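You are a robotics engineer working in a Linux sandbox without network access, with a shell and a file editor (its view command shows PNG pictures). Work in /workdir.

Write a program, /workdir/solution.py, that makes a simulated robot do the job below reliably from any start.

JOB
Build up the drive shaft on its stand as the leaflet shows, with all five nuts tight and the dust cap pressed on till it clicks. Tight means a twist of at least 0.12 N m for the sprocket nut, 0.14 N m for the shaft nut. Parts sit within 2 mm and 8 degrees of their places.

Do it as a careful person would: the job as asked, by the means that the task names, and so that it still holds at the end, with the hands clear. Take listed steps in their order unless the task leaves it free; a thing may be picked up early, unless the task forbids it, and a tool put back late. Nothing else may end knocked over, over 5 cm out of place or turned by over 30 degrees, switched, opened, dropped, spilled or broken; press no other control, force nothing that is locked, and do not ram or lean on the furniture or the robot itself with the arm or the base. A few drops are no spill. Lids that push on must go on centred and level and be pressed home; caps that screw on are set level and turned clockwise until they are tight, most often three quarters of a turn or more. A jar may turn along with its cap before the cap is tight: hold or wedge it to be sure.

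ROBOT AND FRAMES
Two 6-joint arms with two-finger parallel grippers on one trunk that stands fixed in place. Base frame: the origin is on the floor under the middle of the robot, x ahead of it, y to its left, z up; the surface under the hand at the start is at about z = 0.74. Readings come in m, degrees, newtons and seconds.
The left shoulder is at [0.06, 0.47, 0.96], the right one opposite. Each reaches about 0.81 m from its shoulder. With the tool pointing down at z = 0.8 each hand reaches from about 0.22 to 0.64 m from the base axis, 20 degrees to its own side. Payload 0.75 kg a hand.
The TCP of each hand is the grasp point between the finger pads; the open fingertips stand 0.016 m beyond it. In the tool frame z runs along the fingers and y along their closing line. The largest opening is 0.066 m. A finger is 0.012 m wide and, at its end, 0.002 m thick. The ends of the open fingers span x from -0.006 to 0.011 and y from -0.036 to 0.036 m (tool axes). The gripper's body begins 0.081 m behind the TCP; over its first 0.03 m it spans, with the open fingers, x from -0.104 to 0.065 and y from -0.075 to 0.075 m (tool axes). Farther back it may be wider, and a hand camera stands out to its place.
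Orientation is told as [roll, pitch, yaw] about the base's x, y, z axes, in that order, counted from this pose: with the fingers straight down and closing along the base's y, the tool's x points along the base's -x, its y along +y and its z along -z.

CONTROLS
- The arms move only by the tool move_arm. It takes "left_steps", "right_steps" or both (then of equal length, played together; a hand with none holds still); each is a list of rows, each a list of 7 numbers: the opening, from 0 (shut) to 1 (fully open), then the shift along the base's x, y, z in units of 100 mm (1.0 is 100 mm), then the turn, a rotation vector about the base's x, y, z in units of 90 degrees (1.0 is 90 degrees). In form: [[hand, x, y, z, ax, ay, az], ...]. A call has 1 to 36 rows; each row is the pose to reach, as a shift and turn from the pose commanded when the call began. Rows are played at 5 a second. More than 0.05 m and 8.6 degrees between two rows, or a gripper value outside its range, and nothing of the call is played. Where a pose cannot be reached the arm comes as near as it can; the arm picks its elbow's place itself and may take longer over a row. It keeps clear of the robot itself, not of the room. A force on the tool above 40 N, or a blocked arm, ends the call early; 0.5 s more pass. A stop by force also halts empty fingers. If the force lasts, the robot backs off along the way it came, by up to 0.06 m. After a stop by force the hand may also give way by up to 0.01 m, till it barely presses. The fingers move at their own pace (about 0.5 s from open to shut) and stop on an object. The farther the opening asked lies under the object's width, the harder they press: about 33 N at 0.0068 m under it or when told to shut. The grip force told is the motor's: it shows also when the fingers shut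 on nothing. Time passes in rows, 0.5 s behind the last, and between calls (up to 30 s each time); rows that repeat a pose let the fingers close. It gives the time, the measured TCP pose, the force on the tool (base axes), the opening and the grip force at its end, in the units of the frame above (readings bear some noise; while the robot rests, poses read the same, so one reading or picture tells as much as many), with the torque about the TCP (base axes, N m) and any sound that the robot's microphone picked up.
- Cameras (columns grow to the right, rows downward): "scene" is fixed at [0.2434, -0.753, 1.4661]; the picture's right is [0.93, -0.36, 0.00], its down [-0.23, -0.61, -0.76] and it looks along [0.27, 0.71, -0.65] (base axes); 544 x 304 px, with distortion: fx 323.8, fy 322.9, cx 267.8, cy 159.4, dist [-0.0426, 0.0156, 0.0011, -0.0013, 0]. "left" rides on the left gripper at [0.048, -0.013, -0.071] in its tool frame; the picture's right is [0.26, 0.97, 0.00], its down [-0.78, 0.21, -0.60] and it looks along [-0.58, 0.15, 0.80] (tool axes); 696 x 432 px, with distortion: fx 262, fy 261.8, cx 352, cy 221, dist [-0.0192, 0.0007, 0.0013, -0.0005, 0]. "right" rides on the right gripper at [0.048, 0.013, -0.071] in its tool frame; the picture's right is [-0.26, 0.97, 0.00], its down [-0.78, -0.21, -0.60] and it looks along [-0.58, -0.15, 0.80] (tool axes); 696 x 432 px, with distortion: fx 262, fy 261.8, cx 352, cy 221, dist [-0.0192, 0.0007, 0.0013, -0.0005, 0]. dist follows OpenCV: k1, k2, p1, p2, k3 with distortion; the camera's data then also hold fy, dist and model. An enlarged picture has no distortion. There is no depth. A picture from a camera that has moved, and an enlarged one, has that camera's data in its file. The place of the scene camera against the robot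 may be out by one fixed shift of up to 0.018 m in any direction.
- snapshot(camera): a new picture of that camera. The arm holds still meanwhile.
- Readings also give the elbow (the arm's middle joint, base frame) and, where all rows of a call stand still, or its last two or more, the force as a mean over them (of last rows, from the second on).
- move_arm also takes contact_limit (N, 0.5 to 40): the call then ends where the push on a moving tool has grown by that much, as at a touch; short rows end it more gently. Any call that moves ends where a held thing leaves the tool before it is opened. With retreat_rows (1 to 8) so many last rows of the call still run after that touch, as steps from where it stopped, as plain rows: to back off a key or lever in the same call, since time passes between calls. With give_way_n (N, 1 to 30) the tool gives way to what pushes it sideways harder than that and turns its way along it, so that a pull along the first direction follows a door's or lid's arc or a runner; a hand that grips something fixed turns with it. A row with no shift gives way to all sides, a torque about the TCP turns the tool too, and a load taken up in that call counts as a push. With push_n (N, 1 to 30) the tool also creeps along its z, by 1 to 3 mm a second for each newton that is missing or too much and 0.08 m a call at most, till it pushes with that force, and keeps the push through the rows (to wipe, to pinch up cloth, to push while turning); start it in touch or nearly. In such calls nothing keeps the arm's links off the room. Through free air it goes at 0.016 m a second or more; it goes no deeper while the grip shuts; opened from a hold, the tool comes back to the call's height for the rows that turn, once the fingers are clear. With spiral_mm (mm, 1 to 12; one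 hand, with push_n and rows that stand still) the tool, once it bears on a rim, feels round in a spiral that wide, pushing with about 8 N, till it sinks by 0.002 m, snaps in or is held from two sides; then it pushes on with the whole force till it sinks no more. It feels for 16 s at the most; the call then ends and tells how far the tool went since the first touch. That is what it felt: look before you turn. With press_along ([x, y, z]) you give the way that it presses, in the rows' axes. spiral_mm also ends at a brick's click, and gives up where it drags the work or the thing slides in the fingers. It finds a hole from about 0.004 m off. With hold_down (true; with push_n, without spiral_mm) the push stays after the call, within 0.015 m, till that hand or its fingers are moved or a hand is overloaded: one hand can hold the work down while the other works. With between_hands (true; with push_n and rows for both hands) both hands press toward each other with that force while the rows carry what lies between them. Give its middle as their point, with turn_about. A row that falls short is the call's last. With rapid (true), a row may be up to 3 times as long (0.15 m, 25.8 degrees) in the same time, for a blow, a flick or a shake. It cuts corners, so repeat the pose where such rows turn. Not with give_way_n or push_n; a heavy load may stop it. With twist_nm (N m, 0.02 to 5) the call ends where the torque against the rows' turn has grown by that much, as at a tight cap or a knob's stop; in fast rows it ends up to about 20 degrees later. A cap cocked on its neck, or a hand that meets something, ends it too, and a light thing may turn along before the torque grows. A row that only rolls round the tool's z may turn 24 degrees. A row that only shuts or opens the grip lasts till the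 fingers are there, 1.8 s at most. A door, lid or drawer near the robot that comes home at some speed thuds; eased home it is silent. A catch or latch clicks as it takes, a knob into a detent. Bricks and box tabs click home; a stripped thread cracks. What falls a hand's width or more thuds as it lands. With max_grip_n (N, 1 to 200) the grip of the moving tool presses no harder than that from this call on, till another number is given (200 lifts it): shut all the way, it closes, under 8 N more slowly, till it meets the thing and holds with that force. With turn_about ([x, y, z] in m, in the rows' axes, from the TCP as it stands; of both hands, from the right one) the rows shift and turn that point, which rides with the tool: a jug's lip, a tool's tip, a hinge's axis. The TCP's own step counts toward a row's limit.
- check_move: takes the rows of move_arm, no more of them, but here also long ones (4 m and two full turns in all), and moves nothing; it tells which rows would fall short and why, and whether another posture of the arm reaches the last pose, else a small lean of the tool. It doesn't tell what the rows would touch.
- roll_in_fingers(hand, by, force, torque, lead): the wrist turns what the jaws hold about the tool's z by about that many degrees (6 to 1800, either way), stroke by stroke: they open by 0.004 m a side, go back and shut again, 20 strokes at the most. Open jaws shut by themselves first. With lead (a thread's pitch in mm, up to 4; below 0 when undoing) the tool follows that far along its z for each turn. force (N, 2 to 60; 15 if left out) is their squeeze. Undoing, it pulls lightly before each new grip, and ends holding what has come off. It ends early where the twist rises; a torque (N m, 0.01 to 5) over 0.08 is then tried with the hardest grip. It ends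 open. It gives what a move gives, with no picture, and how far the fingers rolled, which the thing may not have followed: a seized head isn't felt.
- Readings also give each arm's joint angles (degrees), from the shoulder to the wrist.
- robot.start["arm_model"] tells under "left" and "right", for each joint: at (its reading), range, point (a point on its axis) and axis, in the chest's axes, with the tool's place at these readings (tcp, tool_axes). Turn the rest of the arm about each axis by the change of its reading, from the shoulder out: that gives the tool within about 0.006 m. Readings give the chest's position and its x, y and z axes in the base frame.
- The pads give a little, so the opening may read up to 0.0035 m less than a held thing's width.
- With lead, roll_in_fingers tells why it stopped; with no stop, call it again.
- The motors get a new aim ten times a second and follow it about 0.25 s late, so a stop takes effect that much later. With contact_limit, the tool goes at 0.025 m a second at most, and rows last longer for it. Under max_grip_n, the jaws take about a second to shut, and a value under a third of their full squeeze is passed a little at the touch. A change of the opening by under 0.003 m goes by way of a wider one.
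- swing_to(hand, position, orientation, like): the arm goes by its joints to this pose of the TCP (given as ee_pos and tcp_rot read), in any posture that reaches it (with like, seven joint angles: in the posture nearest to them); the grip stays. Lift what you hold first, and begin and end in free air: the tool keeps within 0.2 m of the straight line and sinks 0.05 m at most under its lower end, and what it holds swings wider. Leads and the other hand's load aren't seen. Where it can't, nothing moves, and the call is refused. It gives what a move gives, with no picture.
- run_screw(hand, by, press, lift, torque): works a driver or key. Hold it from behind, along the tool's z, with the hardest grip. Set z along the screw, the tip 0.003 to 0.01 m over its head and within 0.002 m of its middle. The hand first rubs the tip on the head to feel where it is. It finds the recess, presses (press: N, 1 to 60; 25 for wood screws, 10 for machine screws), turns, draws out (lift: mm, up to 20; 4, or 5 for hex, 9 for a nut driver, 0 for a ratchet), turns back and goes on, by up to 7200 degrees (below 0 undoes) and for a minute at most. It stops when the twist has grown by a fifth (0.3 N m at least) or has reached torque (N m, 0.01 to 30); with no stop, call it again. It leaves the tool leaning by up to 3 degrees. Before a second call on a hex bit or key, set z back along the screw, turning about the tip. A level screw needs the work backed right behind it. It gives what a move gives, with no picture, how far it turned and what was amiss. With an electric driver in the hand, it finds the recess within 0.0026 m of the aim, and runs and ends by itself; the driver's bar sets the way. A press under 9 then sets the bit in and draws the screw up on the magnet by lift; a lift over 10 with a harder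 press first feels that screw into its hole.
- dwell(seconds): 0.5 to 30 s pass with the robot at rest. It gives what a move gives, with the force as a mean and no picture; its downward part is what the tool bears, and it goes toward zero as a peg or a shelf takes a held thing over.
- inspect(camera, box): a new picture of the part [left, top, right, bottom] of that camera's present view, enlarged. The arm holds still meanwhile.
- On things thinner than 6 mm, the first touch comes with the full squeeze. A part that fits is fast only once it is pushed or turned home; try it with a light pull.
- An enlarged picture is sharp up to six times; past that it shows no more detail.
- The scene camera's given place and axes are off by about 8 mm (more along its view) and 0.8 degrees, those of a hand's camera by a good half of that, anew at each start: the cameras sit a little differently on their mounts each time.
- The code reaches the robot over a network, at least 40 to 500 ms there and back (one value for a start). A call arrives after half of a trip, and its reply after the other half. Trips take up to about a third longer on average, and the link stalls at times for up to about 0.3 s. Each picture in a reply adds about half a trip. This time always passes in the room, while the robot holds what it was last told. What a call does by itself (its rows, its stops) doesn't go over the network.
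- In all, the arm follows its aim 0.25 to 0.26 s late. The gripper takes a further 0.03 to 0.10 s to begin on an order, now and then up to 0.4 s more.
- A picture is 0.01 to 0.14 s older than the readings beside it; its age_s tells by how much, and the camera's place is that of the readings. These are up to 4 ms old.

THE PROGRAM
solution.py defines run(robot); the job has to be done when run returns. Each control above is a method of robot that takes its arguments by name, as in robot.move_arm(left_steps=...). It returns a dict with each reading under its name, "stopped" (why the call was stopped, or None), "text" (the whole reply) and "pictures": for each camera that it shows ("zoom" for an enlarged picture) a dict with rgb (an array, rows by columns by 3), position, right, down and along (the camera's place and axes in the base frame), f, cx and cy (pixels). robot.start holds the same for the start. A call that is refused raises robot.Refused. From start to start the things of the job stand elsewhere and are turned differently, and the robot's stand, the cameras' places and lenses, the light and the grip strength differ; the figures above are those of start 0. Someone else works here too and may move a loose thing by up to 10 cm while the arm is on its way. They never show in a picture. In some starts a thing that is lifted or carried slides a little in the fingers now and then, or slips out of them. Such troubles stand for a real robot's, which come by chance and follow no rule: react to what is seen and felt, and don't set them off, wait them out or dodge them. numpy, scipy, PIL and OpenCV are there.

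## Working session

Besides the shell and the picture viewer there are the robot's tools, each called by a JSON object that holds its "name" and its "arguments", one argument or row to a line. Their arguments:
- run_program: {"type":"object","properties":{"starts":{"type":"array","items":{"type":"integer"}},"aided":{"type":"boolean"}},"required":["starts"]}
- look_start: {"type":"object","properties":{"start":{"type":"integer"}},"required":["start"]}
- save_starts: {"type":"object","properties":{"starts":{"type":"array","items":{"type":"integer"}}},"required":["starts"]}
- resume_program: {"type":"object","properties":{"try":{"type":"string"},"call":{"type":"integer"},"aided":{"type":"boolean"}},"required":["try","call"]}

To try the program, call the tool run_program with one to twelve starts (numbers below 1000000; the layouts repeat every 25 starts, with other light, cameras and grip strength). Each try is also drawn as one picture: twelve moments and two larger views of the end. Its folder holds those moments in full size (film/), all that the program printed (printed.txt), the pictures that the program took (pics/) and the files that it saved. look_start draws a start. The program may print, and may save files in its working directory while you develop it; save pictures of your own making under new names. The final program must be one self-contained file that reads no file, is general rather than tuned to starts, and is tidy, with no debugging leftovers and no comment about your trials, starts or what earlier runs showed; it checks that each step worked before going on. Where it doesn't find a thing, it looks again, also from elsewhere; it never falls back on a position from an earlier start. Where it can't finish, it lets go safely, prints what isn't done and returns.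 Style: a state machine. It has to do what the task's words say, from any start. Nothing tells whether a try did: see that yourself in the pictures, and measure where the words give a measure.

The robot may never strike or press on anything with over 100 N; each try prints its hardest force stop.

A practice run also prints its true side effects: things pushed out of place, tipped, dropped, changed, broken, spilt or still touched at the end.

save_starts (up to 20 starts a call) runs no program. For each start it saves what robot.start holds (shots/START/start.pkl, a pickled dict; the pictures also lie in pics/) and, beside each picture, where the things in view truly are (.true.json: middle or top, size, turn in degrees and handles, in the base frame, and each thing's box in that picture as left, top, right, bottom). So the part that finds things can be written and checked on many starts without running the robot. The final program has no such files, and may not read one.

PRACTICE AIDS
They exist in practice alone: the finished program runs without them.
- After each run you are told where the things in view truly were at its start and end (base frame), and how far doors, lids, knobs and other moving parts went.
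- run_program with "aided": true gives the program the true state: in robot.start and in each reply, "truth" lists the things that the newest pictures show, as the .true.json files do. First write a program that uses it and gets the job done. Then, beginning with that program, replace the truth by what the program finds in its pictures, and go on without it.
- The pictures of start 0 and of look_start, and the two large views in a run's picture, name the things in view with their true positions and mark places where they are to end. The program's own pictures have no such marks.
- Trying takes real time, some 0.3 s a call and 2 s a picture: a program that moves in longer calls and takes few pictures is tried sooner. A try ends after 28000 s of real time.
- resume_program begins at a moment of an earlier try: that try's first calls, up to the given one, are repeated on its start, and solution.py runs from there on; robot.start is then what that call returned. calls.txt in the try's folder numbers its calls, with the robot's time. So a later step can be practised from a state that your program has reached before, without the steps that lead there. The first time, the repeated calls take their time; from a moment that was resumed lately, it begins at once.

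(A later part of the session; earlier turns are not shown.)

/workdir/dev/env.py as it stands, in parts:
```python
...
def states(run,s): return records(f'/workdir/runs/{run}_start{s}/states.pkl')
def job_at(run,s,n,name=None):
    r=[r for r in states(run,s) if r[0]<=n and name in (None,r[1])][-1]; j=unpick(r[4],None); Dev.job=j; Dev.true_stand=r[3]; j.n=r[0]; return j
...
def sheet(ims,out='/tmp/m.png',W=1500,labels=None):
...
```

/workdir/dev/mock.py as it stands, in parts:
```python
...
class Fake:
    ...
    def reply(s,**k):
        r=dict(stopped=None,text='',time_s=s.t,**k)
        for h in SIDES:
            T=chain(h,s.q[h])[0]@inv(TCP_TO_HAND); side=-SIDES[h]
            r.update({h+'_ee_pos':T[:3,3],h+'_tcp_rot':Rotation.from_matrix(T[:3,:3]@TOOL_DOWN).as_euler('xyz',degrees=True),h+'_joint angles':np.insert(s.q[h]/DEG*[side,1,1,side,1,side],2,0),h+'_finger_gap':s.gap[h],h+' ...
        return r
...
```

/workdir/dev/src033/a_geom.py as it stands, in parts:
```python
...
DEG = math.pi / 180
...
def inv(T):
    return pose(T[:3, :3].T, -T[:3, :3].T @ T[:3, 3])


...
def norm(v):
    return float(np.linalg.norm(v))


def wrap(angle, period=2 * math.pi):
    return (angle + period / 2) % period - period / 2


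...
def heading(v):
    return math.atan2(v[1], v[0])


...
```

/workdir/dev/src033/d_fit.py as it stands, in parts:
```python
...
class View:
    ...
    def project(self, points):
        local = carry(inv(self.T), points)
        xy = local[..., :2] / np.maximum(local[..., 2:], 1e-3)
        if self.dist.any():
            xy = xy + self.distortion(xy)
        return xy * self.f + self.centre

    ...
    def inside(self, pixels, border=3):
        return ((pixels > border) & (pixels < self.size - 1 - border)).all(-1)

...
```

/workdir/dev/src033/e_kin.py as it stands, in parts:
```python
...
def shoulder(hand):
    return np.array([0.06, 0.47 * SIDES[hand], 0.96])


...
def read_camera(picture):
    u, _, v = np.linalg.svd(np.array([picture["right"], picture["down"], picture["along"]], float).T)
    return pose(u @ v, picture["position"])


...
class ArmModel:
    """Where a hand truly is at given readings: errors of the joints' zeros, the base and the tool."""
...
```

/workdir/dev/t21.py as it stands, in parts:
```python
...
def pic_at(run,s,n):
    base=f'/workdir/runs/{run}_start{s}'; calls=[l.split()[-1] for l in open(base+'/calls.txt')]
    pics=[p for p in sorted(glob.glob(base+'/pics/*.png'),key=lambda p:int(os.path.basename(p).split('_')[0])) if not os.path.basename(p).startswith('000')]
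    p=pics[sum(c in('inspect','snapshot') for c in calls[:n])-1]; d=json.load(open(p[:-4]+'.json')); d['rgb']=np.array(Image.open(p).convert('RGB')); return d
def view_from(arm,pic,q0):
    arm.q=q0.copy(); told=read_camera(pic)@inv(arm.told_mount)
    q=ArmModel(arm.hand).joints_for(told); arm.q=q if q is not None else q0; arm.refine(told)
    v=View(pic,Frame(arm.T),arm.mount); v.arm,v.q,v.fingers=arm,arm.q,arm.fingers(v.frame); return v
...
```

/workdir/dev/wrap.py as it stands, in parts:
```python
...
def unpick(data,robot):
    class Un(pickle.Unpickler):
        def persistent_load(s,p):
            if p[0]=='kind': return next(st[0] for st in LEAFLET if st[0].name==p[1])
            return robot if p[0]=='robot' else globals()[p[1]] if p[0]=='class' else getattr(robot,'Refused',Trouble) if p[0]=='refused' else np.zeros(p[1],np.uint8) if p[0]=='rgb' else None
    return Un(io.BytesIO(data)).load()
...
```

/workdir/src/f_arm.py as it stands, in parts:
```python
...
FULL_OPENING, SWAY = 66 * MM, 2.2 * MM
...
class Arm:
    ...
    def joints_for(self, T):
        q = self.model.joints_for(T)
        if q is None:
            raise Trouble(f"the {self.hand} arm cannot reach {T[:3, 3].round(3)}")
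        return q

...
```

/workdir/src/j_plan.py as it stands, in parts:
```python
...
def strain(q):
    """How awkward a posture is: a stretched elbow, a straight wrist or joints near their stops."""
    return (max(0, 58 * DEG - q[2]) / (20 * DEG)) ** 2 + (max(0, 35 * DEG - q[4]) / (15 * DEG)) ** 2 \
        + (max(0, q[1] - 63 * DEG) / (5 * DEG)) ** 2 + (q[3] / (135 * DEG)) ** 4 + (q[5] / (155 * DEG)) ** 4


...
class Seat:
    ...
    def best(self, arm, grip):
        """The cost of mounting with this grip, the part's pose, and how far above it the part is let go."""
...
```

```bash
cd /workdir; cat dev/wrap.py; cat src/e_kin.py
```

```text
# ---- dev hooks
import pickle, time, os, io, traceback, resource
np.set_printoptions(precision=1,suppress=True,linewidth=200)
U=np.array([1e3,1e3,1e3,57.3,57.3,57.3])
class Dev: n=0; t=0.0; truth=None; true_stand=None; log=None; t0=time.time(); job=None; shown=0; views=[]
def fmt(a):
    if isinstance(a,(float,np.floating)): return '%.2f'%a
    if isinstance(a,np.ndarray): return '['+' '.join('%.1f'%x for x in a.ravel())+']'
    return str(a)
def note(*args):
    if Dev.log is None: Dev.log=open('log.txt','w')
    Dev.log.write('%d %.0fs '%(Dev.n,Dev.t)+' '.join(fmt(a) for a in args)+'\n'); Dev.log.flush()
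class Spy:
    def __init__(s,robot): s.r=robot; s.start=robot.start; s.Refused=robot.Refused; s.see(robot.start)
    def see(s,r):
        Dev.t=r.get('time_s',Dev.t); t=r.get('truth')
        if t is not None: Dev.truth=t['things'] if isinstance(t,dict) else t
    def __getattr__(s,name):
        def call(**k):
            Dev.n+=1
            r=getattr(s.r,name)(**k); s.see(r)
            if r.get('heard'): note('HEARD',r['heard'])
            if r.get('stopped'): note('STOPPED',r['stopped'])
            return r
        return call
def judge(cell,kind,T):
    if not Dev.truth or Dev.true_stand is None: return ''
    c=(T@kind.middle)[:3,3]-cell.board[:3,3]+Dev.true_stand
    ts=[t for t in Dev.truth if t['name']==kind.name]
    if not ts: return 'no-truth'
    t=min(ts,key=lambda t:norm(np.array(t['centre'])-c)); tilt=math.acos(min(1,abs(T[2,2])))/DEG
    yaw='' if not kind.period or t['tilt']>45 else ' yaw%+.0f'%(wrap(heading(T[:,0])-(t['yaw']+(90 if 'hub' in kind.name or 'nut' in kind.name else 0))*DEG,kind.period)/DEG)
    return 'err'+fmt((c-t['centre'])*1e3)+' tilt %.0f/%d'%(tilt,t['tilt'])+yaw
def pack(v,**k):
    p={x:y for x,y in v.picture.items() if x!='rgb'}
    return dict(hand=v.arm.hand,q=v.q,T=v.frame.T,mount=v.offset,gap=v.arm.gap,pic=p,n=Dev.n,**k)
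def show(tag,view,kind,T,score):
    c=Dev.job.cell
    with open('views.pkl','ab') as f: pickle.dump(pack(view,tag=tag,kind=kind.name,found=T,score=score,stand=c.stand.T,board=c.board,held=view.arm.held and c.parts.index(view.arm.held),hold=view.arm.hold,parts=[(p.kind.name,p.T,p.mounted) for p in c.parts],truth=Dev.truth),f)
    if score<0.45 and Dev.shown<40:
        Dev.shown+=1; im=view.rgb.copy(); b=Body(kind.shape,Frame(T))
        for p in visible_edges(view,b,[b])[1]: cv2.circle(im,tuple(int(round(x*16)) for x in p),14,(255,0,255),-1,cv2.LINE_AA,4)
        cv2.imwrite('o_%04d_%s.jpg'%(Dev.n,tag),im[...,::-1])
class Pick(pickle.Pickler):
    def persistent_id(s,o):
        if isinstance(o,Spy): return ('robot',)
        if isinstance(o,Kind): return ('kind',o.name)
        if isinstance(o,type) and globals().get(o.__name__) is o: return ('class',o.__name__)
        if isinstance(o,type) and o.__name__=='Refused': return ('refused',)
        if isinstance(o,BaseException): return ('none',)
        if isinstance(o,np.ndarray) and o.ndim==3 and o.dtype==np.uint8: return ('rgb',o.shape)
def unpick(data,robot):
    class Un(pickle.Unpickler):
        def persistent_load(s,p):
            if p[0]=='kind': return next(st[0] for st in LEAFLET if st[0].name==p[1])
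            return robot if p[0]=='robot' else globals()[p[1]] if p[0]=='class' else getattr(robot,'Refused',Trouble) if p[0]=='refused' else np.zeros(p[1],np.uint8) if p[0]=='rgb' else None
    return Un(io.BytesIO(data)).load()
def records(path):
    out=[]
    with open(path,'rb') as f:
        while f.peek(1): out.append(pickle.load(f))
    return out
def enter(job,state):
    Dev.job=job
    if Dev.t>LIMIT: raise RuntimeError('dev time limit')
    note('==',state.__name__,job.done,'real %.0f cpu %.0f rss %d'%(time.time()-Dev.t0,time.process_time(),resource.getrusage(0).ru_maxrss//1024))
    if state.__name__ in ('plan','pick','carry','screw','align','check','mount','preview'):
        known=job.seat and job.seat.known
        if job.seat: job.seat.known={}
        b=io.BytesIO(); Pick(b).dump(job)
        if job.seat: job.seat.known=known
        with open('states.pkl','ab') as f: pickle.dump((Dev.n,state.__name__,job.done,Dev.true_stand,b.getvalue()),f)
def blame(trouble):
    note('TROUBLE',type(trouble).__name__,trouble,'@',' '.join('%s:%d'%(f.name,f.lineno) for f in traceback.extract_tb(trouble.__traceback__)[1:]))
RESUME=None; UNTIL=None; LIMIT=2500
def run(robot):
    robot=Spy(robot)
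    try:
        if RESUME:
            Dev.n,name,_,Dev.true_stand,data=[r for r in records(RESUME[0]+'/states.pkl') if r[:2]==RESUME[1:]][0]
            job=unpick(data,robot); job.calibrate=getattr(job,name)
        else:
            w=[t['centre'] for t in Dev.truth or [] if 'washer' in t['name']]
            Dev.true_stand=np.array([w[0][0]+.16,w[0][1]+.17,.751]) if w else None
            job=Job(robot)
        if UNTIL:
            plan=job.plan; job.plan=functools.wraps(plan)(lambda: None if job.done>=UNTIL else plan()); Pick.persistent_id=(lambda old: lambda s,o: ('none',) if getattr(o,'__wrapped__',None) else old(s,o))(Pick.persistent_id)
        job.run()
    except Exception:
        note('CRASH',traceback.format_exc()); print('CRASH',traceback.format_exc()[-400:])
    note('END real %.0f cpu %.0f'%(time.time()-Dev.t0,time.process_time()))


# ----------------------------------------------------------------------------
# Arm kinematics. A hand's frame lies between its fingertips, with the tool's axes
# ----------------------------------------------------------------------------

SIDES = {"left": 1, "right": -1}
UPPER_ARM, FOREARM, WRIST, ELBOW_SET = 0.3059, 0.3, 0.1997, 11.25 * DEG
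LOWEST = np.array([-175, -104, 13, -175, -105, -175]) * DEG
HIGHEST = np.array([175, 70, 178, 175, 126, 175]) * DEG
EASY_LOWEST = np.array([-160, -90, 24, -160, 14, -170]) * DEG
EASY_HIGHEST = np.array([160, 68.5, 150, 160, 118, 170]) * DEG
TCP_TO_HAND = pose(None, [0.0034, 0, 0.018])
TOOL_DOWN = np.diag([-1.0, 1.0, -1.0])


def shoulder(hand):
    return np.array([0.06, 0.47 * SIDES[hand], 0.96])


def turn_y(angle):
    return turn([0, angle, 0])


def chain(hand, q):
    """The hand's pose at these joint angles, and a point on each joint's axis with its direction."""
    waist = turn_z(q[0])
    forearm = waist @ turn_y(q[1] + q[2])
    rolled = forearm @ turn_z(q[3])
    R = rolled @ turn_y(q[4]) @ turn_z(q[5])
    base = shoulder(hand)
    elbow = base + UPPER_ARM * (waist @ turn_y(q[1] + ELBOW_SET))[:, 2]
    wrist = elbow + FOREARM * forearm[:, 2]
    points = np.array([base, base, elbow, wrist, wrist, wrist])
    axes = np.array([UP, waist[:, 1], waist[:, 1], forearm[:, 2], rolled[:, 1], R[:, 2]])
    return pose(R, wrist + WRIST * R[:, 2]) @ TCP_TO_HAND, points, axes


def jacobian(hand, q):
    T, points, axes = chain(hand, q)
    return np.vstack([np.cross(axes, T[:3, 3] - points).T, axes.T])


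def solve_joints(hand, T):
    """Joint angles that put the hand at T with the wrist bent forward; None where there are none."""
    T = T @ inv(TCP_TO_HAND)
    wrist = T[:3, 3] - WRIST * T[:3, 2] - shoulder(hand)
    bend = (wrist @ wrist - UPPER_ARM ** 2 - FOREARM ** 2) / (2 * UPPER_ARM * FOREARM)
    if abs(bend) >= 1:
        return None
    bend = math.acos(bend)
    lean = math.atan2(norm(wrist[:2]), wrist[2])
    lean -= math.atan2(FOREARM * math.sin(bend), UPPER_ARM + FOREARM * math.cos(bend))
    R = (turn_z(heading(wrist)) @ turn_y(lean + bend)).T @ T[:3, :3]
    q = np.array([heading(wrist), lean - ELBOW_SET, bend + ELBOW_SET,
                  heading(R[:2, 2]), math.acos(min(R[2, 2], 1)), heading(R[2, :2] * [-1, 1])])
    return q if (q > LOWEST).all() and (q < HIGHEST).all() else None


def read_joints(reply, hand):
    side = -SIDES[hand]
    return np.delete(reply[hand + "_joint angles"], 2) * DEG * [side, 1, 1, side, 1, side]


def read_hand(reply, hand):
    R = Rotation.from_euler("xyz", reply[hand + "_tcp_rot"], degrees=True).as_matrix()
    return pose(R @ TOOL_DOWN, reply[hand + "_ee_pos"]) @ TCP_TO_HAND


def read_camera(picture):
    u, _, v = np.linalg.svd(np.array([picture["right"], picture["down"], picture["along"]], float).T)
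    return pose(u @ v, picture["position"])


def nominal_mount(hand):
    """The pose of the hand's camera in the hand's frame, as the robot tells it."""
    side = SIDES[hand]
    right, ahead = np.array([0.256 * side, 0.9667, 0]), np.array([-0.577, 0.1527 * side, 0.8024])
    return inv(TCP_TO_HAND) @ read_camera({"position": [0.048, -0.0129 * side, -0.0704],
                                           "right": right, "down": np.cross(ahead, right), "along": ahead})


class ArmModel:
    """Where a hand truly is at given readings: errors of the joints' zeros, the base and the tool."""

    SPREAD = np.r_[np.array([1.5, 1.0, 1.0, 3.5, 1.7, 4.0]) * DEG,
                   [2 * MM] * 3, [0.2 * DEG] * 3, [1.5 * MM] * 3, [0.35 * DEG] * 3]

    def __init__(self, hand, errors=np.zeros(18)):
        self.hand, self.errors, self.zeros = hand, errors, errors[:6]
        self.base = shifted(turned_about(np.eye(4), shoulder(hand), errors[9:12]), errors[6:9])
        self.tool = nudged(np.eye(4), errors[12:])

    def hand_at(self, q):
        return self.base @ chain(self.hand, q + self.zeros)[0] @ self.tool

    def joints_for(self, T):
        q = solve_joints(self.hand, inv(self.base) @ T @ inv(self.tool))
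        return None if q is None else q - self.zeros

    def easy_joints(self, T, lenient=False):
        """Joint angles for T that keep away from the stretched elbow, the straight wrist and the stops.

        The elbow also has to stay over the robot's deck, for a wall may stand right beside it.
        """
        q, more = self.joints_for(T), 3.5 * DEG * lenient
        if q is None or (q < EASY_LOWEST - more).any() or (q > EASY_HIGHEST + more).any():
            return None
        elbow = UPPER_ARM * math.sin(q[1] + ELBOW_SET) * along(q[0])
        return q if elbow[0] > -0.075 - more / 4 and elbow[1] * SIDES[self.hand] < 0.035 + more / 4 else None
```

```bash
cd /workdir; grep -n "TROUBLE" runs/039_start14/log.txt | head -4; ls runs/039_start14 | head -30; cat src/h_space.py; python3 - <<'E'
exec(open('/workdir/dev/env.py').read())
for r in states('039',14):
    if r[0]>590 and r[0]<616:
        j=unpick(r[4],None); a=j.cell.arms['left']; print(r[0],r[1],'q',a.q/DEG,'aim',a.aim/DEG,'leads',a.leads.state[:3]*1e3,a.leads.state[3:]/DEG); print('   ',a.reply['text'][:900] if 'text' in a.reply else a.reply.keys())
E
```

```text
209:611 916s TROUBLE Stopped the left arm was stopped: left hand out of reach, approached as far as the arm can @ search:2645 survey:1889 travel:1407 park:1423 follow:899 send:877
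213:612 918s TROUBLE Stopped the left arm was stopped: left hand out of reach, approached as far as the arm can @ search:2645 survey:1889 travel:1413 follow:899 send:877
217:613 918s TROUBLE Refused row 1 steps farther than a row can; nothing moved @ search:2645 survey:1889 travel:1413 follow:899 send:870 call:2873 call:67 _answer:53
222:614 918s TROUBLE Refused row 1 steps farther than a row can; nothing moved @ preview:2674 find_stand_again:2326 travel:1413 follow:899 send:870 call:2873 call:67 _answer:53
calls.txt
film
film.png
log.txt
pics
printed.txt
solution.py
states.pkl
views.pkl


# ----------------------------------------------------------------------------
# Keeping clear: points on the robot against boxes and drums in the room
# ----------------------------------------------------------------------------

def box(low, high, T=np.eye(4)):
    """An obstacle: its pose, and its radius and half widths."""
    low, high = np.array(low, float), np.array(high, float)
    return T @ pose(None, (low + high) / 2), np.r_[9.0, (high - low) / 2]


def rod(a, b, radius):
    return pose(swing(UP, unit(b - a)), (a + b) / 2), np.array([radius] * 3 + [norm(b - a) / 2 + radius / 2])


def obstacles_of(shape, T):
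    return [(T @ place, size) for place, size in shape.hulls]


def skin(low, high, step):
    """Points over the faces of a box."""
    grid = np.array(list(itertools.product(*(np.linspace(a, b, math.ceil((b - a) / step) + 1)
                                             for a, b in zip(low, high)))))
    return grid[((grid == low) | (grid == high)).any(1)]


def skin_of(shape):
    """Points on a shape's outer rims."""
    points = []
    for place, (radius, _, _, half) in shape.hulls:
        count = max(6, round(radius / (1.5 * MM)))
        points += [place[:3, 3] + [*at, z] for at in around(radius, count) for z in (-half, half)]
    return np.array(points)


RAIL = np.array([[-32, -78, -118], [27, 78, -78]]) * MM
CAMERA = np.array([[25, -32, -108], [66, 32, -82]]) * MM
MOTOR = np.array([[-44, -26, -240], [27, 26, -110]]) * MM
BRACKET = np.array([[-112, -26, -152], [-40, 26, -106]]) * MM


def hand_skin():
    bracket = skin(*BRACKET, 13 * MM)
    bracket = bracket[bracket[:, 2] == BRACKET[1, 2]] - np.outer(
        bracket[bracket[:, 2] == BRACKET[1, 2], 0] - BRACKET[0, 0], [0, 0, 0.33])
    return np.vstack([skin(*RAIL, 20 * MM), skin(*CAMERA, 16 * MM), skin(*MOTOR, 27 * MM),
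                      bracket, bracket - [0, 0, 0.02], bracket[bracket[:, 0] < -0.09] - [0, 0, 0.045]])


def finger_skin():
    points = []
    for back in (0, 3, 6, 10, 15, 21, 28, 36, 45, 55, 66, 78):
        wide = min(back, 66)
        across = np.linspace(-5 - 0.365 * wide, 5 + 0.19 * back, 4 if back < 40 else 5)
        points += [[x, y, -back] for x in across for y in (0.1 * back, 1.6 + 0.44 * back)]
    return np.array(points) * MM


HAND_SKIN, FINGER_SKIN = hand_skin(), finger_skin()


def fingers_skin(gap):
    one = FINGER_SKIN + [0, gap / 2, 0]
    return np.vstack([one, one * [1, -1, 1]])


def forearm_skin(hand, q):
    _, (_, _, elbow, wrist, _, _), _ = chain(hand, q)
    across = swing(UP, unit(wrist - elbow))
    ring = np.array([[*at, 0] for at in around(0.035, 6)]) @ across.T
    return (np.linspace(wrist, elbow, 9)[:, None] + ring).reshape(-1, 3)


def arm_obstacles(arm, q=None):
    q = arm.q if q is None else q
    T, (_, base, elbow, wrist, _, _) = arm.model.hand_at(q), chain(arm.hand, q + arm.model.zeros)[1]
    wide = arm.gap / 2
    return [rod(base, elbow, 0.05), rod(elbow, wrist, 0.04), *(box(*part, T) for part in (RAIL, CAMERA, MOTOR, BRACKET)),
            box([-0.03, -wide - 0.036, -0.08], [0.02, wide + 0.036, -0.035], T),
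            box([-0.018, -wide - 0.017, -0.035], [0.012, wide + 0.017, 0], T)]


class Space:
    def __init__(self, obstacles):
        self.back = np.array([inv(T) for T, _ in obstacles])
        self.size = np.array([size for _, size in obstacles])

    def distances(self, points, which=slice(None)):
        back, size = self.back[which], self.size[which, None]
        local = np.abs(points @ back[:, :3, :3].transpose(0, 2, 1) + back[:, None, :3, 3])
        flat = np.maximum(np.hypot(local[..., 0], local[..., 1]) - size[..., 0],
                          (local[..., :2] - size[..., 1:3]).max(-1))
        tall = local[..., 2] - size[..., 3]
        return np.where((flat > 0) & (tall > 0), np.hypot(flat, tall), np.maximum(flat, tall))

    def clearance(self, points, enough=0.05):
        """The least distance from these points to an obstacle, told up to enough."""
        middle = (points.min(0) + points.max(0)) / 2
        near = self.distances(middle[None])[:, 0] < norm(points.max(0) - middle) + enough
        return min(float(self.distances(points, near).min()), enough) if near.any() else enough

    def room(self, arm, q, gap, load=None, enough=0.05):
        """The clearance of the arm at q: that of the fingers with their load, and that of the rest."""
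        T = arm.model.hand_at(q)
        tips = fingers_skin(gap) if load is None else np.vstack([fingers_skin(gap), load])
        rest = min(self.clearance(carry(T, HAND_SKIN), enough),
                   self.clearance(forearm_skin(arm.hand, q + arm.model.zeros), enough))
        return self.clearance(carry(T, tips), enough), rest


def find_way(space, arm, goal, load=None, margin=0.025):
    """Joint angles to pass through on the way to goal, with the arm clear all along; None if none are found."""
    def room(q):
        return min(space.room(arm, q, arm.gap, load, margin))

    ends = [(arm.model.hand_at(q), room(q)) for q in (arm.q, goal)]

    def clear(a, b):
        size = difference(arm.model.hand_at(b), arm.model.hand_at(a))
        count = math.ceil(max(norm(size[:3]) + 0.2 * norm(size[3:]), 0.4 * np.abs(b - a).max()) / 0.018) + 1
        for share in sorted((np.arange(count) + 1) / count, key=lambda share: abs(share - 0.5)):
            q = a + share * (b - a)
            place = arm.model.hand_at(q)[:3, 3]
            if room(q) < min(margin, *(min(0.7 * had, had - 1e-3) + 0.15 * norm(place - T[:3, 3]) for T, had in ends)):
                return False
        return True

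    def exits(T):
        inward = unit((shoulder(arm.hand) - T[:3, 3]) * [1, 1, 0])
        ways = [UP, unit(UP + inward), -T[:3, 2], unit(0.3 * UP - T[:3, 2] * [1, 1, 0])]
        return [arm.model.easy_joints(shifted(T, length * way)) for length in (0.06, 0.13, 0.21) for way in ways]

    lofty = [np.array([q[0], lift * DEG, 105 * DEG, *q[3:]]) for q in (arm.q, goal) for lift in (-15, 10)]
    stops = [arm.q, goal] + [q for q in exits(ends[0][0]) + exits(ends[1][0]) + lofty if q is not None]
    lengths = np.abs((np.array(stops)[:, None] - stops) * [1.5, 1.5, 1.2, 0.6, 0.6, 0.5]).max(2) + 0.12
    checked = set()
    while True:
        before = dijkstra(lengths, indices=1, return_predecessors=True)[1]
        if before[0] < 0:
            return None
        way = [0]
        while way[-1] != 1:
            way.append(before[way[-1]])
        for a, b in zip(way, way[1:]):
            if (a, b) not in checked and not clear(stops[a], stops[b]):
                lengths[a, b] = lengths[b, a] = np.inf
                break
            checked.add((a, b))
        else:
            return [stops[k] for k in way[1:]]
595 check q [-37.5  39.8  75.  -40.6  39.1  70.2] aim [-37.6  37.5  75.3 -39.1  38.2  68.7] leads [ 0.7 -0.5 -5.1] [ 0.6  0.5  1.3  0.2  0.8  0.4  0.1  0.2  0.1  0.1 -0.5  0.1  0.  -0.5  1.1]
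    time_s: 897.0
left_ee_pos: [0.4951, 0.0333, 0.8752]
left_tcp_rot: [4.1, -40.4, -82.9]
left_ft_force: [7.4, -5.8, -3.1]
left_wrist_torque: [-0.08, -0.15, 0.15]
left_finger_gap: 0.0337
left_grasp_force: 0.0
left_joint angles: [37.5, 39.8, 0.0, 74.9, 40.4, 39.1, -70.0]
left_elbow: [0.2493, 0.3256, 1.1532]
right_ee_pos: [0.2914, -0.4682, 1.0726]
right_tcp_rot: [1.9, 0.4, -3.8]
right_ft_force: [0.8, -0.5, -0.3]
right_wrist_torque: [-0.03, 0.0, 0.01]
right_finger_gap: 0.0662
right_grasp_force: 0.0
right_joint angles: [-1.2, -23.9, 0.0, 111.3, 1.9, 93.0, 2.7]
right_elbow: [-0.01, -0.4699, 1.2564]
left joints allow a turn about the tool's z of: [100.0, -240.0]
chest position: [0.0, -0.0002, 0.9602]
chest axes: [[1.0, 0.0, 0.0], [0.0, 1.0, 0.0], [0.0, 0.0, 1.0]]
596 plan q [-37.4  39.7  75.2 -40.6  39.   70.2] aim [-37.6  37.5  75.3 -39.1  38.2  68.7] leads [ 0.7 -0.5 -5.1] [ 0.6  0.5  1.3  0.2  0.8  0.4  0.1  0.2  0.1  0.1 -0.5  0.1  0.  -0.5  1.1]
    time_s: 897.0
left_ee_pos: [0.4951, 0.0333, 0.8752]
left_tcp_rot: [4.1, -40.4, -82.9]
left_ft_force: [7.4, -5.8, -3.1]
left_wrist_torque: [-0.08, -0.15, 0.15]
left_finger_gap: 0.0337
left_grasp_force: 0.0
left_joint angles: [37.5, 39.8, 0.0, 74.9, 40.4, 39.1, -70.0]
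left_elbow: [0.2493, 0.3256, 1.1532]
right_ee_pos: [0.2914, -0.4682, 1.0726]
right_tcp_rot: [1.9, 0.4, -3.8]
right_ft_force: [0.8, -0.5, -0.3]
right_wrist_torque: [-0.03, 0.0, 0.01]
right_finger_gap: 0.0662
right_grasp_force: 0.0
right_joint angles: [-1.2, -23.9, 0.0, 111.3, 1.9, 93.0, 2.7]
right_elbow: [-0.01, -0.4699, 1.2564]
left joints allow a turn about the tool's z of: [100.0, -240.0]
chest position: [0.0, -0.0002, 0.9602]
chest axes: [[1.0, 0.0, 0.0], [0.0, 1.0, 0.0], [0.0, 0.0, 1.0]]
611 plan q [-51.8  59.6  11.1 -12.   89.9  34.3] aim [-52.   33.7  59.  -11.3  64.5  41.6] leads [ 2.8 -6.5 -2.8] [-0.1 -1.1 -0.9  0.2  0.8  0.4  0.1  0.2  0.1  0.2 -0.8 -0.3  0.2 -0.5  1.1]
    time_s: 916.4
left_ee_pos: [0.4212, -0.0563, 0.9752]
left_tcp_rot: [1.6, -22.7, -88.5]
left_ft_force: [0.3, -0.5, -3.8]
left_wrist_torque: [0.2, 0.11, -0.02]
left_finger_gap: 0.0654
left_grasp_force: 0.0
left_joint angles: [51.8, 59.6, 0.0, 11.2, 11.9, 89.8, -34.4]
left_elbow: [0.2374, 0.2412, 1.0622]
left hand out of reach, approached as far as the arm can: row 1 (row 1: the arm is stretched; short by 0.026 m and 2.0 degrees)
right_ee_pos: [0.2911, -0.4682, 1.0731]
right_tcp_rot: [1.9, 0.4, -3.8]
right_ft_force: [0.9, -0.5, -0.4]
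right_wrist_torque: [-0.02, -0.03, -0.02]
right_finger_gap: 0.0662
right_grasp_force: 0.0
right_joint angles: [-1.2, -24.0, 0.0, 111.2, 1.9, 93.1, 2.7]
right_elbow: [-0.0081, -0.4674, 1.2604]
left joints allow a turn about the tool's z of: [140.0, -210.0]
chest position: [0.0, -0.0002, 0.9602]
chest axes: [[1.0, 0.0, 0.0], [0.0, 1.0, 0.0], [0.0, 0.0, 1.0]]
612 plan q [-51.8  59.3  11.8 -11.9  89.6  34.3] aim [-52.   98.  -70.6 -11.1 128.6  27.9] leads [ 2.8 -6.5 -2.8] [-0.1 -1.1 -0.9  0.2  0.8  0.4  0.1  0.2  0.1  0.2 -0.8 -0.3  0.2 -0.5  1.1]
    time_s: 918.2
left_ee_pos: [0.4211, -0.0561, 0.9739]
left_tcp_rot: [1.5, -22.5, -88.4]
left_ft_force: [0.5, -1.2, -2.7]
left_wrist_torque: [0.2, 0.06, -0.02]
left_finger_gap: 0.0654
left_grasp_force: 0.0
left_joint angles: [51.8, 59.5, 0.0, 11.5, 11.9, 89.8, -34.4]
left_elbow: [0.2374, 0.2412, 1.0622]
left hand out of reach, approached as far as the arm can: row 1 (row 1: the arm is stretched; short by 0.044 m and 3.0 degrees)
right_ee_pos: [0.2911, -0.4682, 1.0731]
right_tcp_rot: [1.9, 0.4, -3.8]
right_ft_force: [0.4, -0.2, -0.1]
right_wrist_torque: [-0.01, -0.09, 0.01]
right_finger_gap: 0.0662
right_grasp_force: 0.1
right_joint angles: [-1.2, -24.0, 0.0, 111.2, 1.9, 93.1, 2.7]
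right_elbow: [-0.0081, -0.4674, 1.2604]
left joints allow a turn about the tool's z of: [140.0, -210.0]
chest position: [0.0, -0.0002, 0.9602]
chest axes: [[1.0, 0.0, 0.0], [0.0, 1.0, 0.0], [0.0, 0.0, 1.0]]
613 plan q [-51.8  59.3  11.8 -11.9  89.6  34.3] aim [-52.   98.  -70.6 -11.1 128.6  27.9] leads [ 2.8 -6.5 -2.8] [-0.1 -1.1 -0.9  0.2  0.8  0.4  0.1  0.2  0.1  0.2 -0.8 -0.3  0.2 -0.5  1.1]
    time_s: 918.2
left_ee_pos: [0.4211, -0.0561, 0.9739]
left_tcp_rot: [1.5, -22.5, -88.4]
left_ft_force: [0.5, -1.2, -2.7]
left_wrist_torque: [0.2, 0.06, -0.02]
left_finger_gap: 0.0654
left_grasp_force: 0.0
left_joint angles: [51.8, 59.5, 0.0, 11.5, 11.9, 89.8, -34.4]
left_elbow: [0.2374, 0.2412, 1.0622]
left hand out of reach, approached as far as the arm can: row 1 (row 1: the arm is stretched; short by 0.044 m and 3.0 degrees)
right_ee_pos: [0.2911, -0.4682, 1.0731]
right_tcp_rot: [1.9, 0.4, -3.8]
right_ft_force: [0.4, -0.2, -0.1]
right_wrist_torque: [-0.01, -0.09, 0.01]
right_finger_gap: 0.0662
right_grasp_force: 0.1
right_joint angles: [-1.2, -24.0, 0.0, 111.2, 1.9, 93.1, 2.7]
right_elbow: [-0.0081, -0.4674, 1.2604]
left joints allow a turn about the tool's z of: [140.0, -210.0]
chest position: [0.0, -0.0002, 0.9602]
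chest axes: [[1.0, 0.0, 0.0], [0.0, 1.0, 0.0], [0.0, 0.0, 1.0]]
613 preview q [-51.8  59.3  11.8 -11.9  89.6  34.3] aim [-52.   98.  -70.6 -11.1 128.6  27.9] leads [ 2.8 -6.5 -2.8] [-0.1 -1.1 -0.9  0.2  0.8  0.4  0.1  0.2  0.1  0.2 -0.8 -0.3  0.2 -0.5  1.1]
    time_s: 918.2
left_ee_pos: [0.4211, -0.0561, 0.9739]
left_tcp_rot: [1.5, -22.5, -88.4]
left_ft_force: [0.5, -1.2, -2.7]
left_wrist_torque: [0.2, 0.06, -0.02]
left_finger_gap: 0.0654
left_grasp_force: 0.0
left_joint angles: [51.8, 59.5, 0.0, 11.5, 11.9, 89.8, -34.4]
left_elbow: [0.2374, 0.2412, 1.0622]
left hand out of reach, approached as far as the arm can: row 1 (row 1: the arm is stretched; short by 0.044 m and 3.0 degrees)
right_ee_pos: [0.2911, -0.4682, 1.0731]
right_tcp_rot: [1.9, 0.4, -3.8]
right_ft_force: [0.4, -0.2, -0.1]
right_wrist_torque: [-0.01, -0.09, 0.01]
right_finger_gap: 0.0662
right_grasp_force: 0.1
right_joint angles: [-1.2, -24.0, 0.0, 111.2, 1.9, 93.1, 2.7]
right_elbow: [-0.0081, -0.4674, 1.2604]
left joints allow a turn about the tool's z of: [140.0, -210.0]
chest position: [0.0, -0.0002, 0.9602]
chest axes: [[1.0, 0.0, 0.0], [0.0, 1.0, 0.0], [0.0, 0.0, 1.0]]
614 plan q [-51.8  59.3  11.8 -11.9  89.6  34.3] aim [-52.   98.  -70.6 -11.1 128.6  27.9] leads [ 2.8 -6.5 -2.8] [-0.1 -1.1 -0.9  0.2  0.8  0.4  0.1  0.2  0.1  0.2 -0.8 -0.3  0.2 -0.5  1.1]
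    time_s: 918.2
left_ee_pos: [0.4211, -0.0561, 0.9739]
left_tcp_rot: [1.5, -22.5, -88.4]
left_ft_force: [0.5, -1.2, -2.7]
left_wrist_torque: [0.2, 0.06, -0.02]
left_finger_gap: 0.0654
left_grasp_force: 0.0
left_joint angles: [51.8, 59.5, 0.0, 11.5, 11.9, 89.8, -34.4]
left_elbow: [0.2374, 0.2412, 1.0622]
left hand out of reach, approached as far as the arm can: row 1 (row 1: the arm is stretched; short by 0.044 m and 3.0 degrees)
right_ee_pos: [0.2911, -0.4682, 1.0731]
right_tcp_rot: [1.9, 0.4, -3.8]
right_ft_force: [0.4, -0.2, -0.1]
right_wrist_torque: [-0.01, -0.09, 0.01]
right_finger_gap: 0.0662
right_grasp_force: 0.1
right_joint angles: [-1.2, -24.0, 0.0, 111.2, 1.9, 93.1, 2.7]
right_elbow: [-0.0081, -0.4674, 1.2604]
left joints allow a turn about the tool's z of: [140.0, -210.0]
chest position: [0.0, -0.0002, 0.9602]
chest axes: [[1.0, 0.0, 0.0], [0.0, 1.0, 0.0], [0.0, 0.0, 1.0]]
615 plan q [-51.8  59.3  11.8 -11.9  89.6  34.3] aim [-52.   98.  -70.6 -11.1 128.6  27.9] leads [ 2.8 -6.5 -2.8] [-0.1 -1.1 -0.9  0.2  0.8  0.4  0.1  0.2  0.1  0.2 -0.8 -0.3  0.2 -0.5  1.1]
    time_s: 918.2
left_ee_pos: [0.4211, -0.0561, 0.9739]
left_tcp_rot: [1.5, -22.5, -88.4]
left_ft_force: [0.5, -1.2, -2.7]
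left_wrist_torque: [0.2, 0.06, -0.02]
left_finger_gap: 0.0654
left_grasp_force: 0.0
left_joint angles: [51.8, 59.5, 0.0, 11.5, 11.9, 89.8, -34.4]
left_elbow: [0.2374, 0.2412, 1.0622]
left hand out of reach, approached as far as the arm can: row 1 (row 1: the arm is stretched; short by 0.044 m and 3.0 degrees)
right_ee_pos: [0.2911, -0.4682, 1.0731]
right_tcp_rot: [1.9, 0.4, -3.8]
right_ft_force: [0.4, -0.2, -0.1]
right_wrist_torque: [-0.01, -0.09, 0.01]
right_finger_gap: 0.0662
right_grasp_force: 0.1
right_joint angles: [-1.2, -24.0, 0.0, 111.2, 1.9, 93.1, 2.7]
right_elbow: [-0.0081, -0.4674, 1.2604]
left joints allow a turn about the tool's z of: [140.0, -210.0]
chest position: [0.0, -0.0002, 0.9602]
chest axes: [[1.0, 0.0, 0.0], [0.0, 1.0, 0.0], [0.0, 0.0, 1.0]]
```

```bash
cd /workdir; grep -E " (found|TROUBLE|plan |== search)" runs/039_start14/log.txt | sed 's/ @.*//; s/ real.*//' | cut -c1-120 | head -70; cat dev/t22.py | head -50; cat dev/t21.py | head -40
```

```text
34 64s == plan 0
34 64s == search 0
63 99s found brake disc 0.73 [518.6 328.7 758.5] 0.00
63 99s found blue sprocket hub 0.66 [302.1 -312.4 762.0] 0.00
63 99s found red disc hub 0.64 [567.6 -145.6 762.0] 0.00
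63 99s found chain sprocket 0.63 [574.8 -361.8 755.2] 8.47
63 99s found clamp plate 0.65 [416.9 186.9 756.9] 0.00
63 99s found ball bearing 0.64 [338.7 36.7 757.0] 0.00
63 99s found dust cap 0.73 [299.0 183.4 762.0] 0.00
63 99s found long spacer 0.67 [346.9 286.1 762.0] 0.00
63 99s found shaft nut 0.67 [382.5 -44.8 755.8] 0.00
63 99s found sprocket nut 0.59 [614.5 78.9 763.4] 0.00
63 99s found sprocket nut 0.58 [341.3 -65.9 763.4] 0.00
63 99s found short spacer 0.57 [283.0 -119.5 752.7] 44.09
63 99s found shaft washer 0.57 [340.1 -157.7 760.5] 0.00
63 99s found sprocket nut 0.53 [649.0 -133.3 752.4] 0.00
63 99s found sprocket nut 0.53 [427.7 -373.6 752.4] 0.00
63 99s == plan 0
63 99s == search 0
90 159s found short spacer 0.44 [492.4 442.2 748.7] 13.84
90 159s == plan 0
90 159s == search 0
119 195s == plan 0
119 195s plan ball bearing 1.23 left 50.00 [338.7 36.7 757.0] None
148 248s == plan 1
148 248s == search 1
177 286s == plan 1
177 286s == search 1
206 327s == plan 1
206 327s == search 1
233 361s == plan 1
233 361s plan short spacer 0.76 right 45.00 [283.0 -119.5 752.7] None
258 407s == plan 2
258 407s == search 2
287 441s == plan 2
287 441s == search 2
316 485s == plan 2
316 485s == search 2
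345 523s == plan 2
345 523s plan red disc hub 0.49 right 35.00 [567.6 -145.6 762.0] None
376 576s == plan 3
376 576s == search 3
405 613s == plan 3
405 613s == search 3
432 653s == plan 3
432 653s == search 3
461 692s == plan 3
461 692s plan brake disc 0.66 left 35.00 [518.6 328.7 758.5] None
487 739s == plan 4
487 739s == search 4
516 778s == plan 4
516 778s == search 4
541 816s == plan 4
541 816s == search 4
570 853s == plan 4
570 853s plan clamp plate 1.09 left 40.00 [416.9 186.9 756.9] None
596 897s == plan 5
596 897s == search 5
611 916s TROUBLE Stopped the left arm was stopped: left hand out of reach, approached as far as the arm can
611 916s == plan 5
611 916s == search 5
612 918s TROUBLE Stopped the left arm was stopped: left hand out of reach, approached as far as the arm can
612 918s == plan 5
612 918s == search 5
613 918s TROUBLE Refused row 1 steps farther than a row can; nothing moved
613 918s == plan 5
613 918s plan long spacer 0.92 left 35.00 [346.9 286.1 762.0] None
614 918s TROUBLE Refused row 1 steps farther than a row can; nothing moved
614 918s == plan 5
614 918s plan long spacer 0.93 left 40.00 [346.9 286.1 762.0] None
src=open('/workdir/dev/t21.py').read().split("if __name__")[0]; exec(src)
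QUIET=False
j=job_at('033',77,278,'plan'); cell=j.cell
for p in cell.parts: p.resisted=[]
print([k.name for k in cell.missing()], j.fallen, [p.centre for p in cell.doubted])
def views(ns):
    out=[]
    for n in ns:
        pic=pic_at('033',77,n); best=None
        for arm in cell.arms.values():
            told=read_camera(pic)@inv(arm.told_mount); q=ArmModel(arm.hand).easy_joints(told)
            c=np.inf if q is None else strain(q)+norm(told[:3,3]-shoulder(arm.hand))*3+abs(wrap(heading(told[:,1])-math.pi/2-heading(told[:3,3]-shoulder(arm.hand)),2*math.pi))
            if best is None or c<best[0]: best=(c,arm)
        arm=best[1]; arm.gap=FULL_OPENING; out.append(view_from(arm,pic,arm.q)); print(n,arm.hand,end='; ')
    print(); return out
for ns,spots in (([273,275,278],table_spots(cell,cell.doubted[-1].centre,0.14)),([280,282,284,286,289,291,293,295,297,299,301,303,305],table_spots(cell)),(list(range(307,326,2))+[328,330,332,334],table_spots(cell))):
    n0=len(cell.parts); t=time.time(); V=views(ns); find_parts(cell,V,spots,True); print('%.1fs'%(time.time()-t))
    if len(cell.parts)>n0:
        p=cell.parts[-1]; print(p.centre,p.T[:3,2].round(2).tolist())
        ims=[]
        for v in best_views(p.kind,p.T,V,cell.scenery(without=p)):
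            im=overlay(v,[Body(p.kind.shape,Frame(p.T))]); c=v.project(p.centre).astype(int); ims.append(cv2.resize(im[max(c[1]-60,0):c[1]+60,max(c[0]-60,0):c[0]+60],None,fx=3,fy=3))
        sheet(ims); keep=p; del cell.parts[n0:]
cell.parts.append(keep)
for a in cell.arms.values(): a.held=None; a.q=a.joints_for(own_side(a,*PARKING))
seat=Seat(cell,*LEAFLET[7]); t=time.time(); c,tk,lo,re=plan_step(cell,seat); print(c,tk and (tk.arm.hand,tk.lean/DEG,tk.hand[2,:3]),re if re is None else re[:3,3],time.time()-t)
exec(open('/workdir/dev/env.py').read())
def pic_at(run,s,n):
    base=f'/workdir/runs/{run}_start{s}'; calls=[l.split()[-1] for l in open(base+'/calls.txt')]
    pics=[p for p in sorted(glob.glob(base+'/pics/*.png'),key=lambda p:int(os.path.basename(p).split('_')[0])) if not os.path.basename(p).startswith('000')]
    p=pics[sum(c in('inspect','snapshot') for c in calls[:n])-1]; d=json.load(open(p[:-4]+'.json')); d['rgb']=np.array(Image.open(p).convert('RGB')); return d
def view_from(arm,pic,q0):
    arm.q=q0.copy(); told=read_camera(pic)@inv(arm.told_mount)
    q=ArmModel(arm.hand).joints_for(told); arm.q=q if q is not None else q0; arm.refine(told)
    v=View(pic,Frame(arm.T),arm.mount); v.arm,v.q,v.fingers=arm,arm.q,arm.fingers(v.frame); return v
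if __name__=='__main__':
    j=job_at('033',75,323,'screw'); cell=j.cell; print(cell.stand.T[:3,3]*1e3, Dev.true_stand*1e3)
    for n in (411,413,415,417,419):
        v=view_from(j.arm,pic_at('033',75,n),j.arm.q); t=time.time()
        sp=spot_plate(v,range(-60,61,6)); sc,mv=refit_stand(cell,v)
        print(n,(sp[:3,3]-cell.stand.point(0))*1e3,round(heading(sp[:,0])/DEG),'%.2f'%sc,(carry(mv,cell.stand.point(0))-cell.stand.point(0))*1e3,'%.1f'%(heading(mv[:,0])/DEG),'%.1fs'%(time.time()-t))
    for s in range(75,87):
        calls=[l.split()[-1] for l in open(f'/workdir/runs/033_start{s}/calls.txt')]; j=job_at('033',s,200); out=[]
        for n in [k+1 for k,c in enumerate(calls) if c=='snapshot'][:2]:
            pic=pic_at('033',s,n); hand='left' if pic['right'] and not out else 'right'; arm=j.cell.arms[hand]; arm.model=ArmModel(hand)
            v=view_from(arm,pic,arm.q); out.append((spot_plate(v)[:2,3]-j.cell.board[:2,3])*1e3)
        print(s,*out)
```

View /workdir/runs/039_start14/film.png

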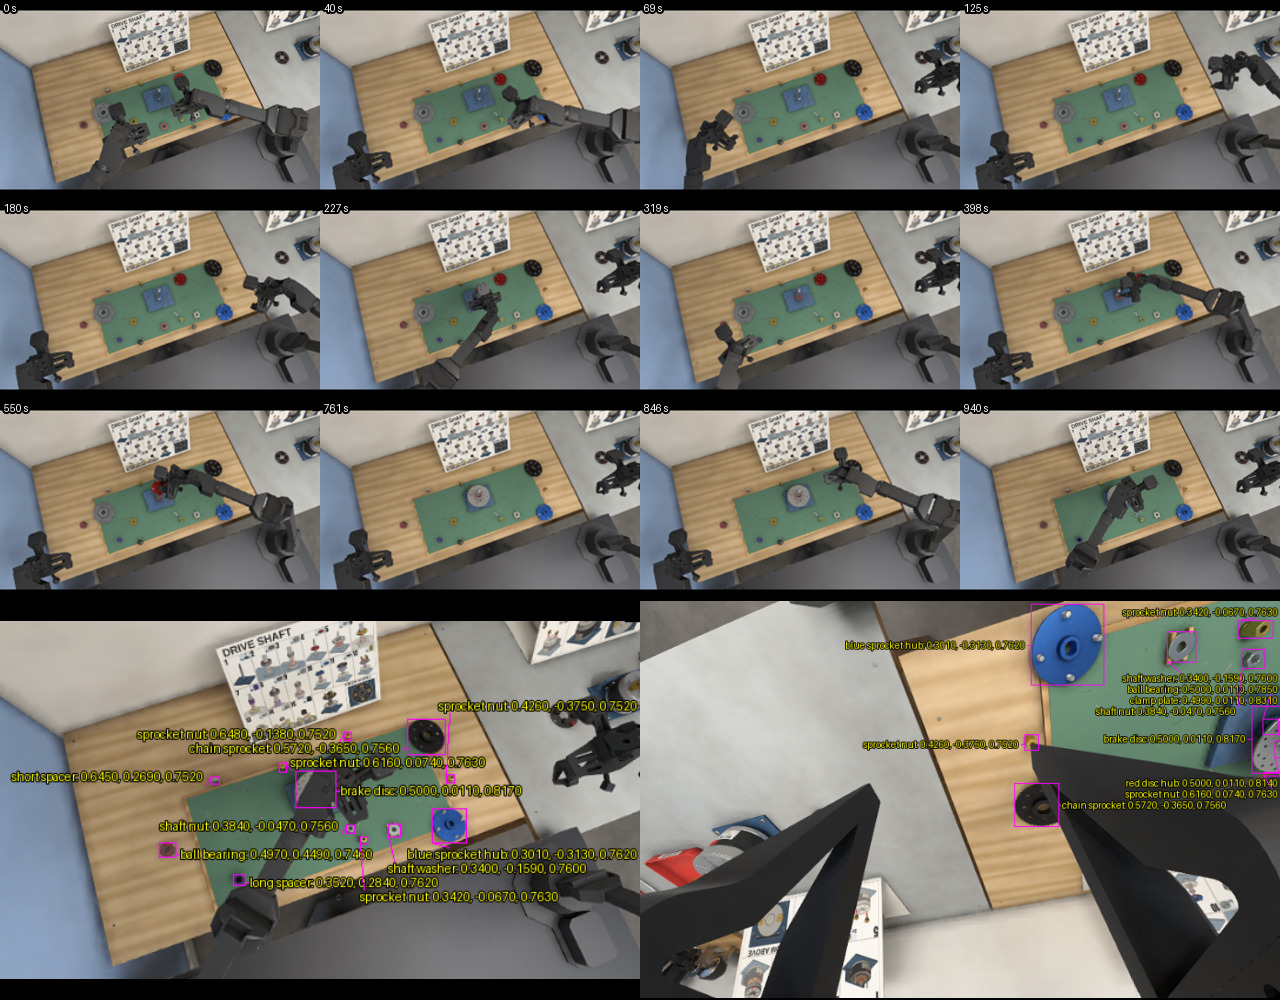

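```bash
cd /workdir; cat > dev/t27.py <<'E'
src=open('/workdir/dev/t21.py').read().split("if __name__")[0]; exec(src)
QUIET=False
def survey_views(run,s,a,b,cell):
    calls=[l.split()[-1] for l in open(f'/workdir/runs/{run}_start{s}/calls.txt')]; out=[]
    for n in range(a+1,b+1):
        if calls[n-1]!='inspect': continue
        pic=pic_at(run,s,n); best=None
        for arm in cell.arms.values():
            told=read_camera(pic)@inv(arm.told_mount); q=ArmModel(arm.hand).joints_for(told)
            c=np.inf if q is None else strain(q)+norm(told[:3,3]-shoulder(arm.hand))*3+abs(wrap(heading(told[:,1])-math.pi/2-heading(told[:3,3]-shoulder(arm.hand)),2*math.pi))*3
            if best is None or c<best[0]: best=(c,arm)
        arm=best[1]; arm.gap=FULL_OPENING; out.append(view_from(arm,pic,arm.q)); out[-1].n=n
    return out
if __name__=='__main__':
    j=job_at('039',14,63,'plan'); cell=j.cell
    ims=[];labs=[]
    for a,b in ((34,63),(63,90),(90,119)):
        V=survey_views('039',14,a,b,cell)
        for p in (np.array([.645,.269,.752]),np.array([.497,.449,.746])):
            for v in V:
                c=v.project(p).astype(int)
                if v.inside(c[None])[0]:
                    im=np.pad(v.rgb,((50,50),(50,50),(0,0)))[c[1]:c[1]+100,c[0]:c[0]+100]; ims.append(cv2.resize(im[::-1,::-1],None,fx=2,fy=2)); labs.append(f'{v.n} {v.arm.hand}')
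    sheet(ims,labels=labs)
E
OMP_NUM_THREADS=1 python3 dev/t27.py
```

```text
(no output)
```

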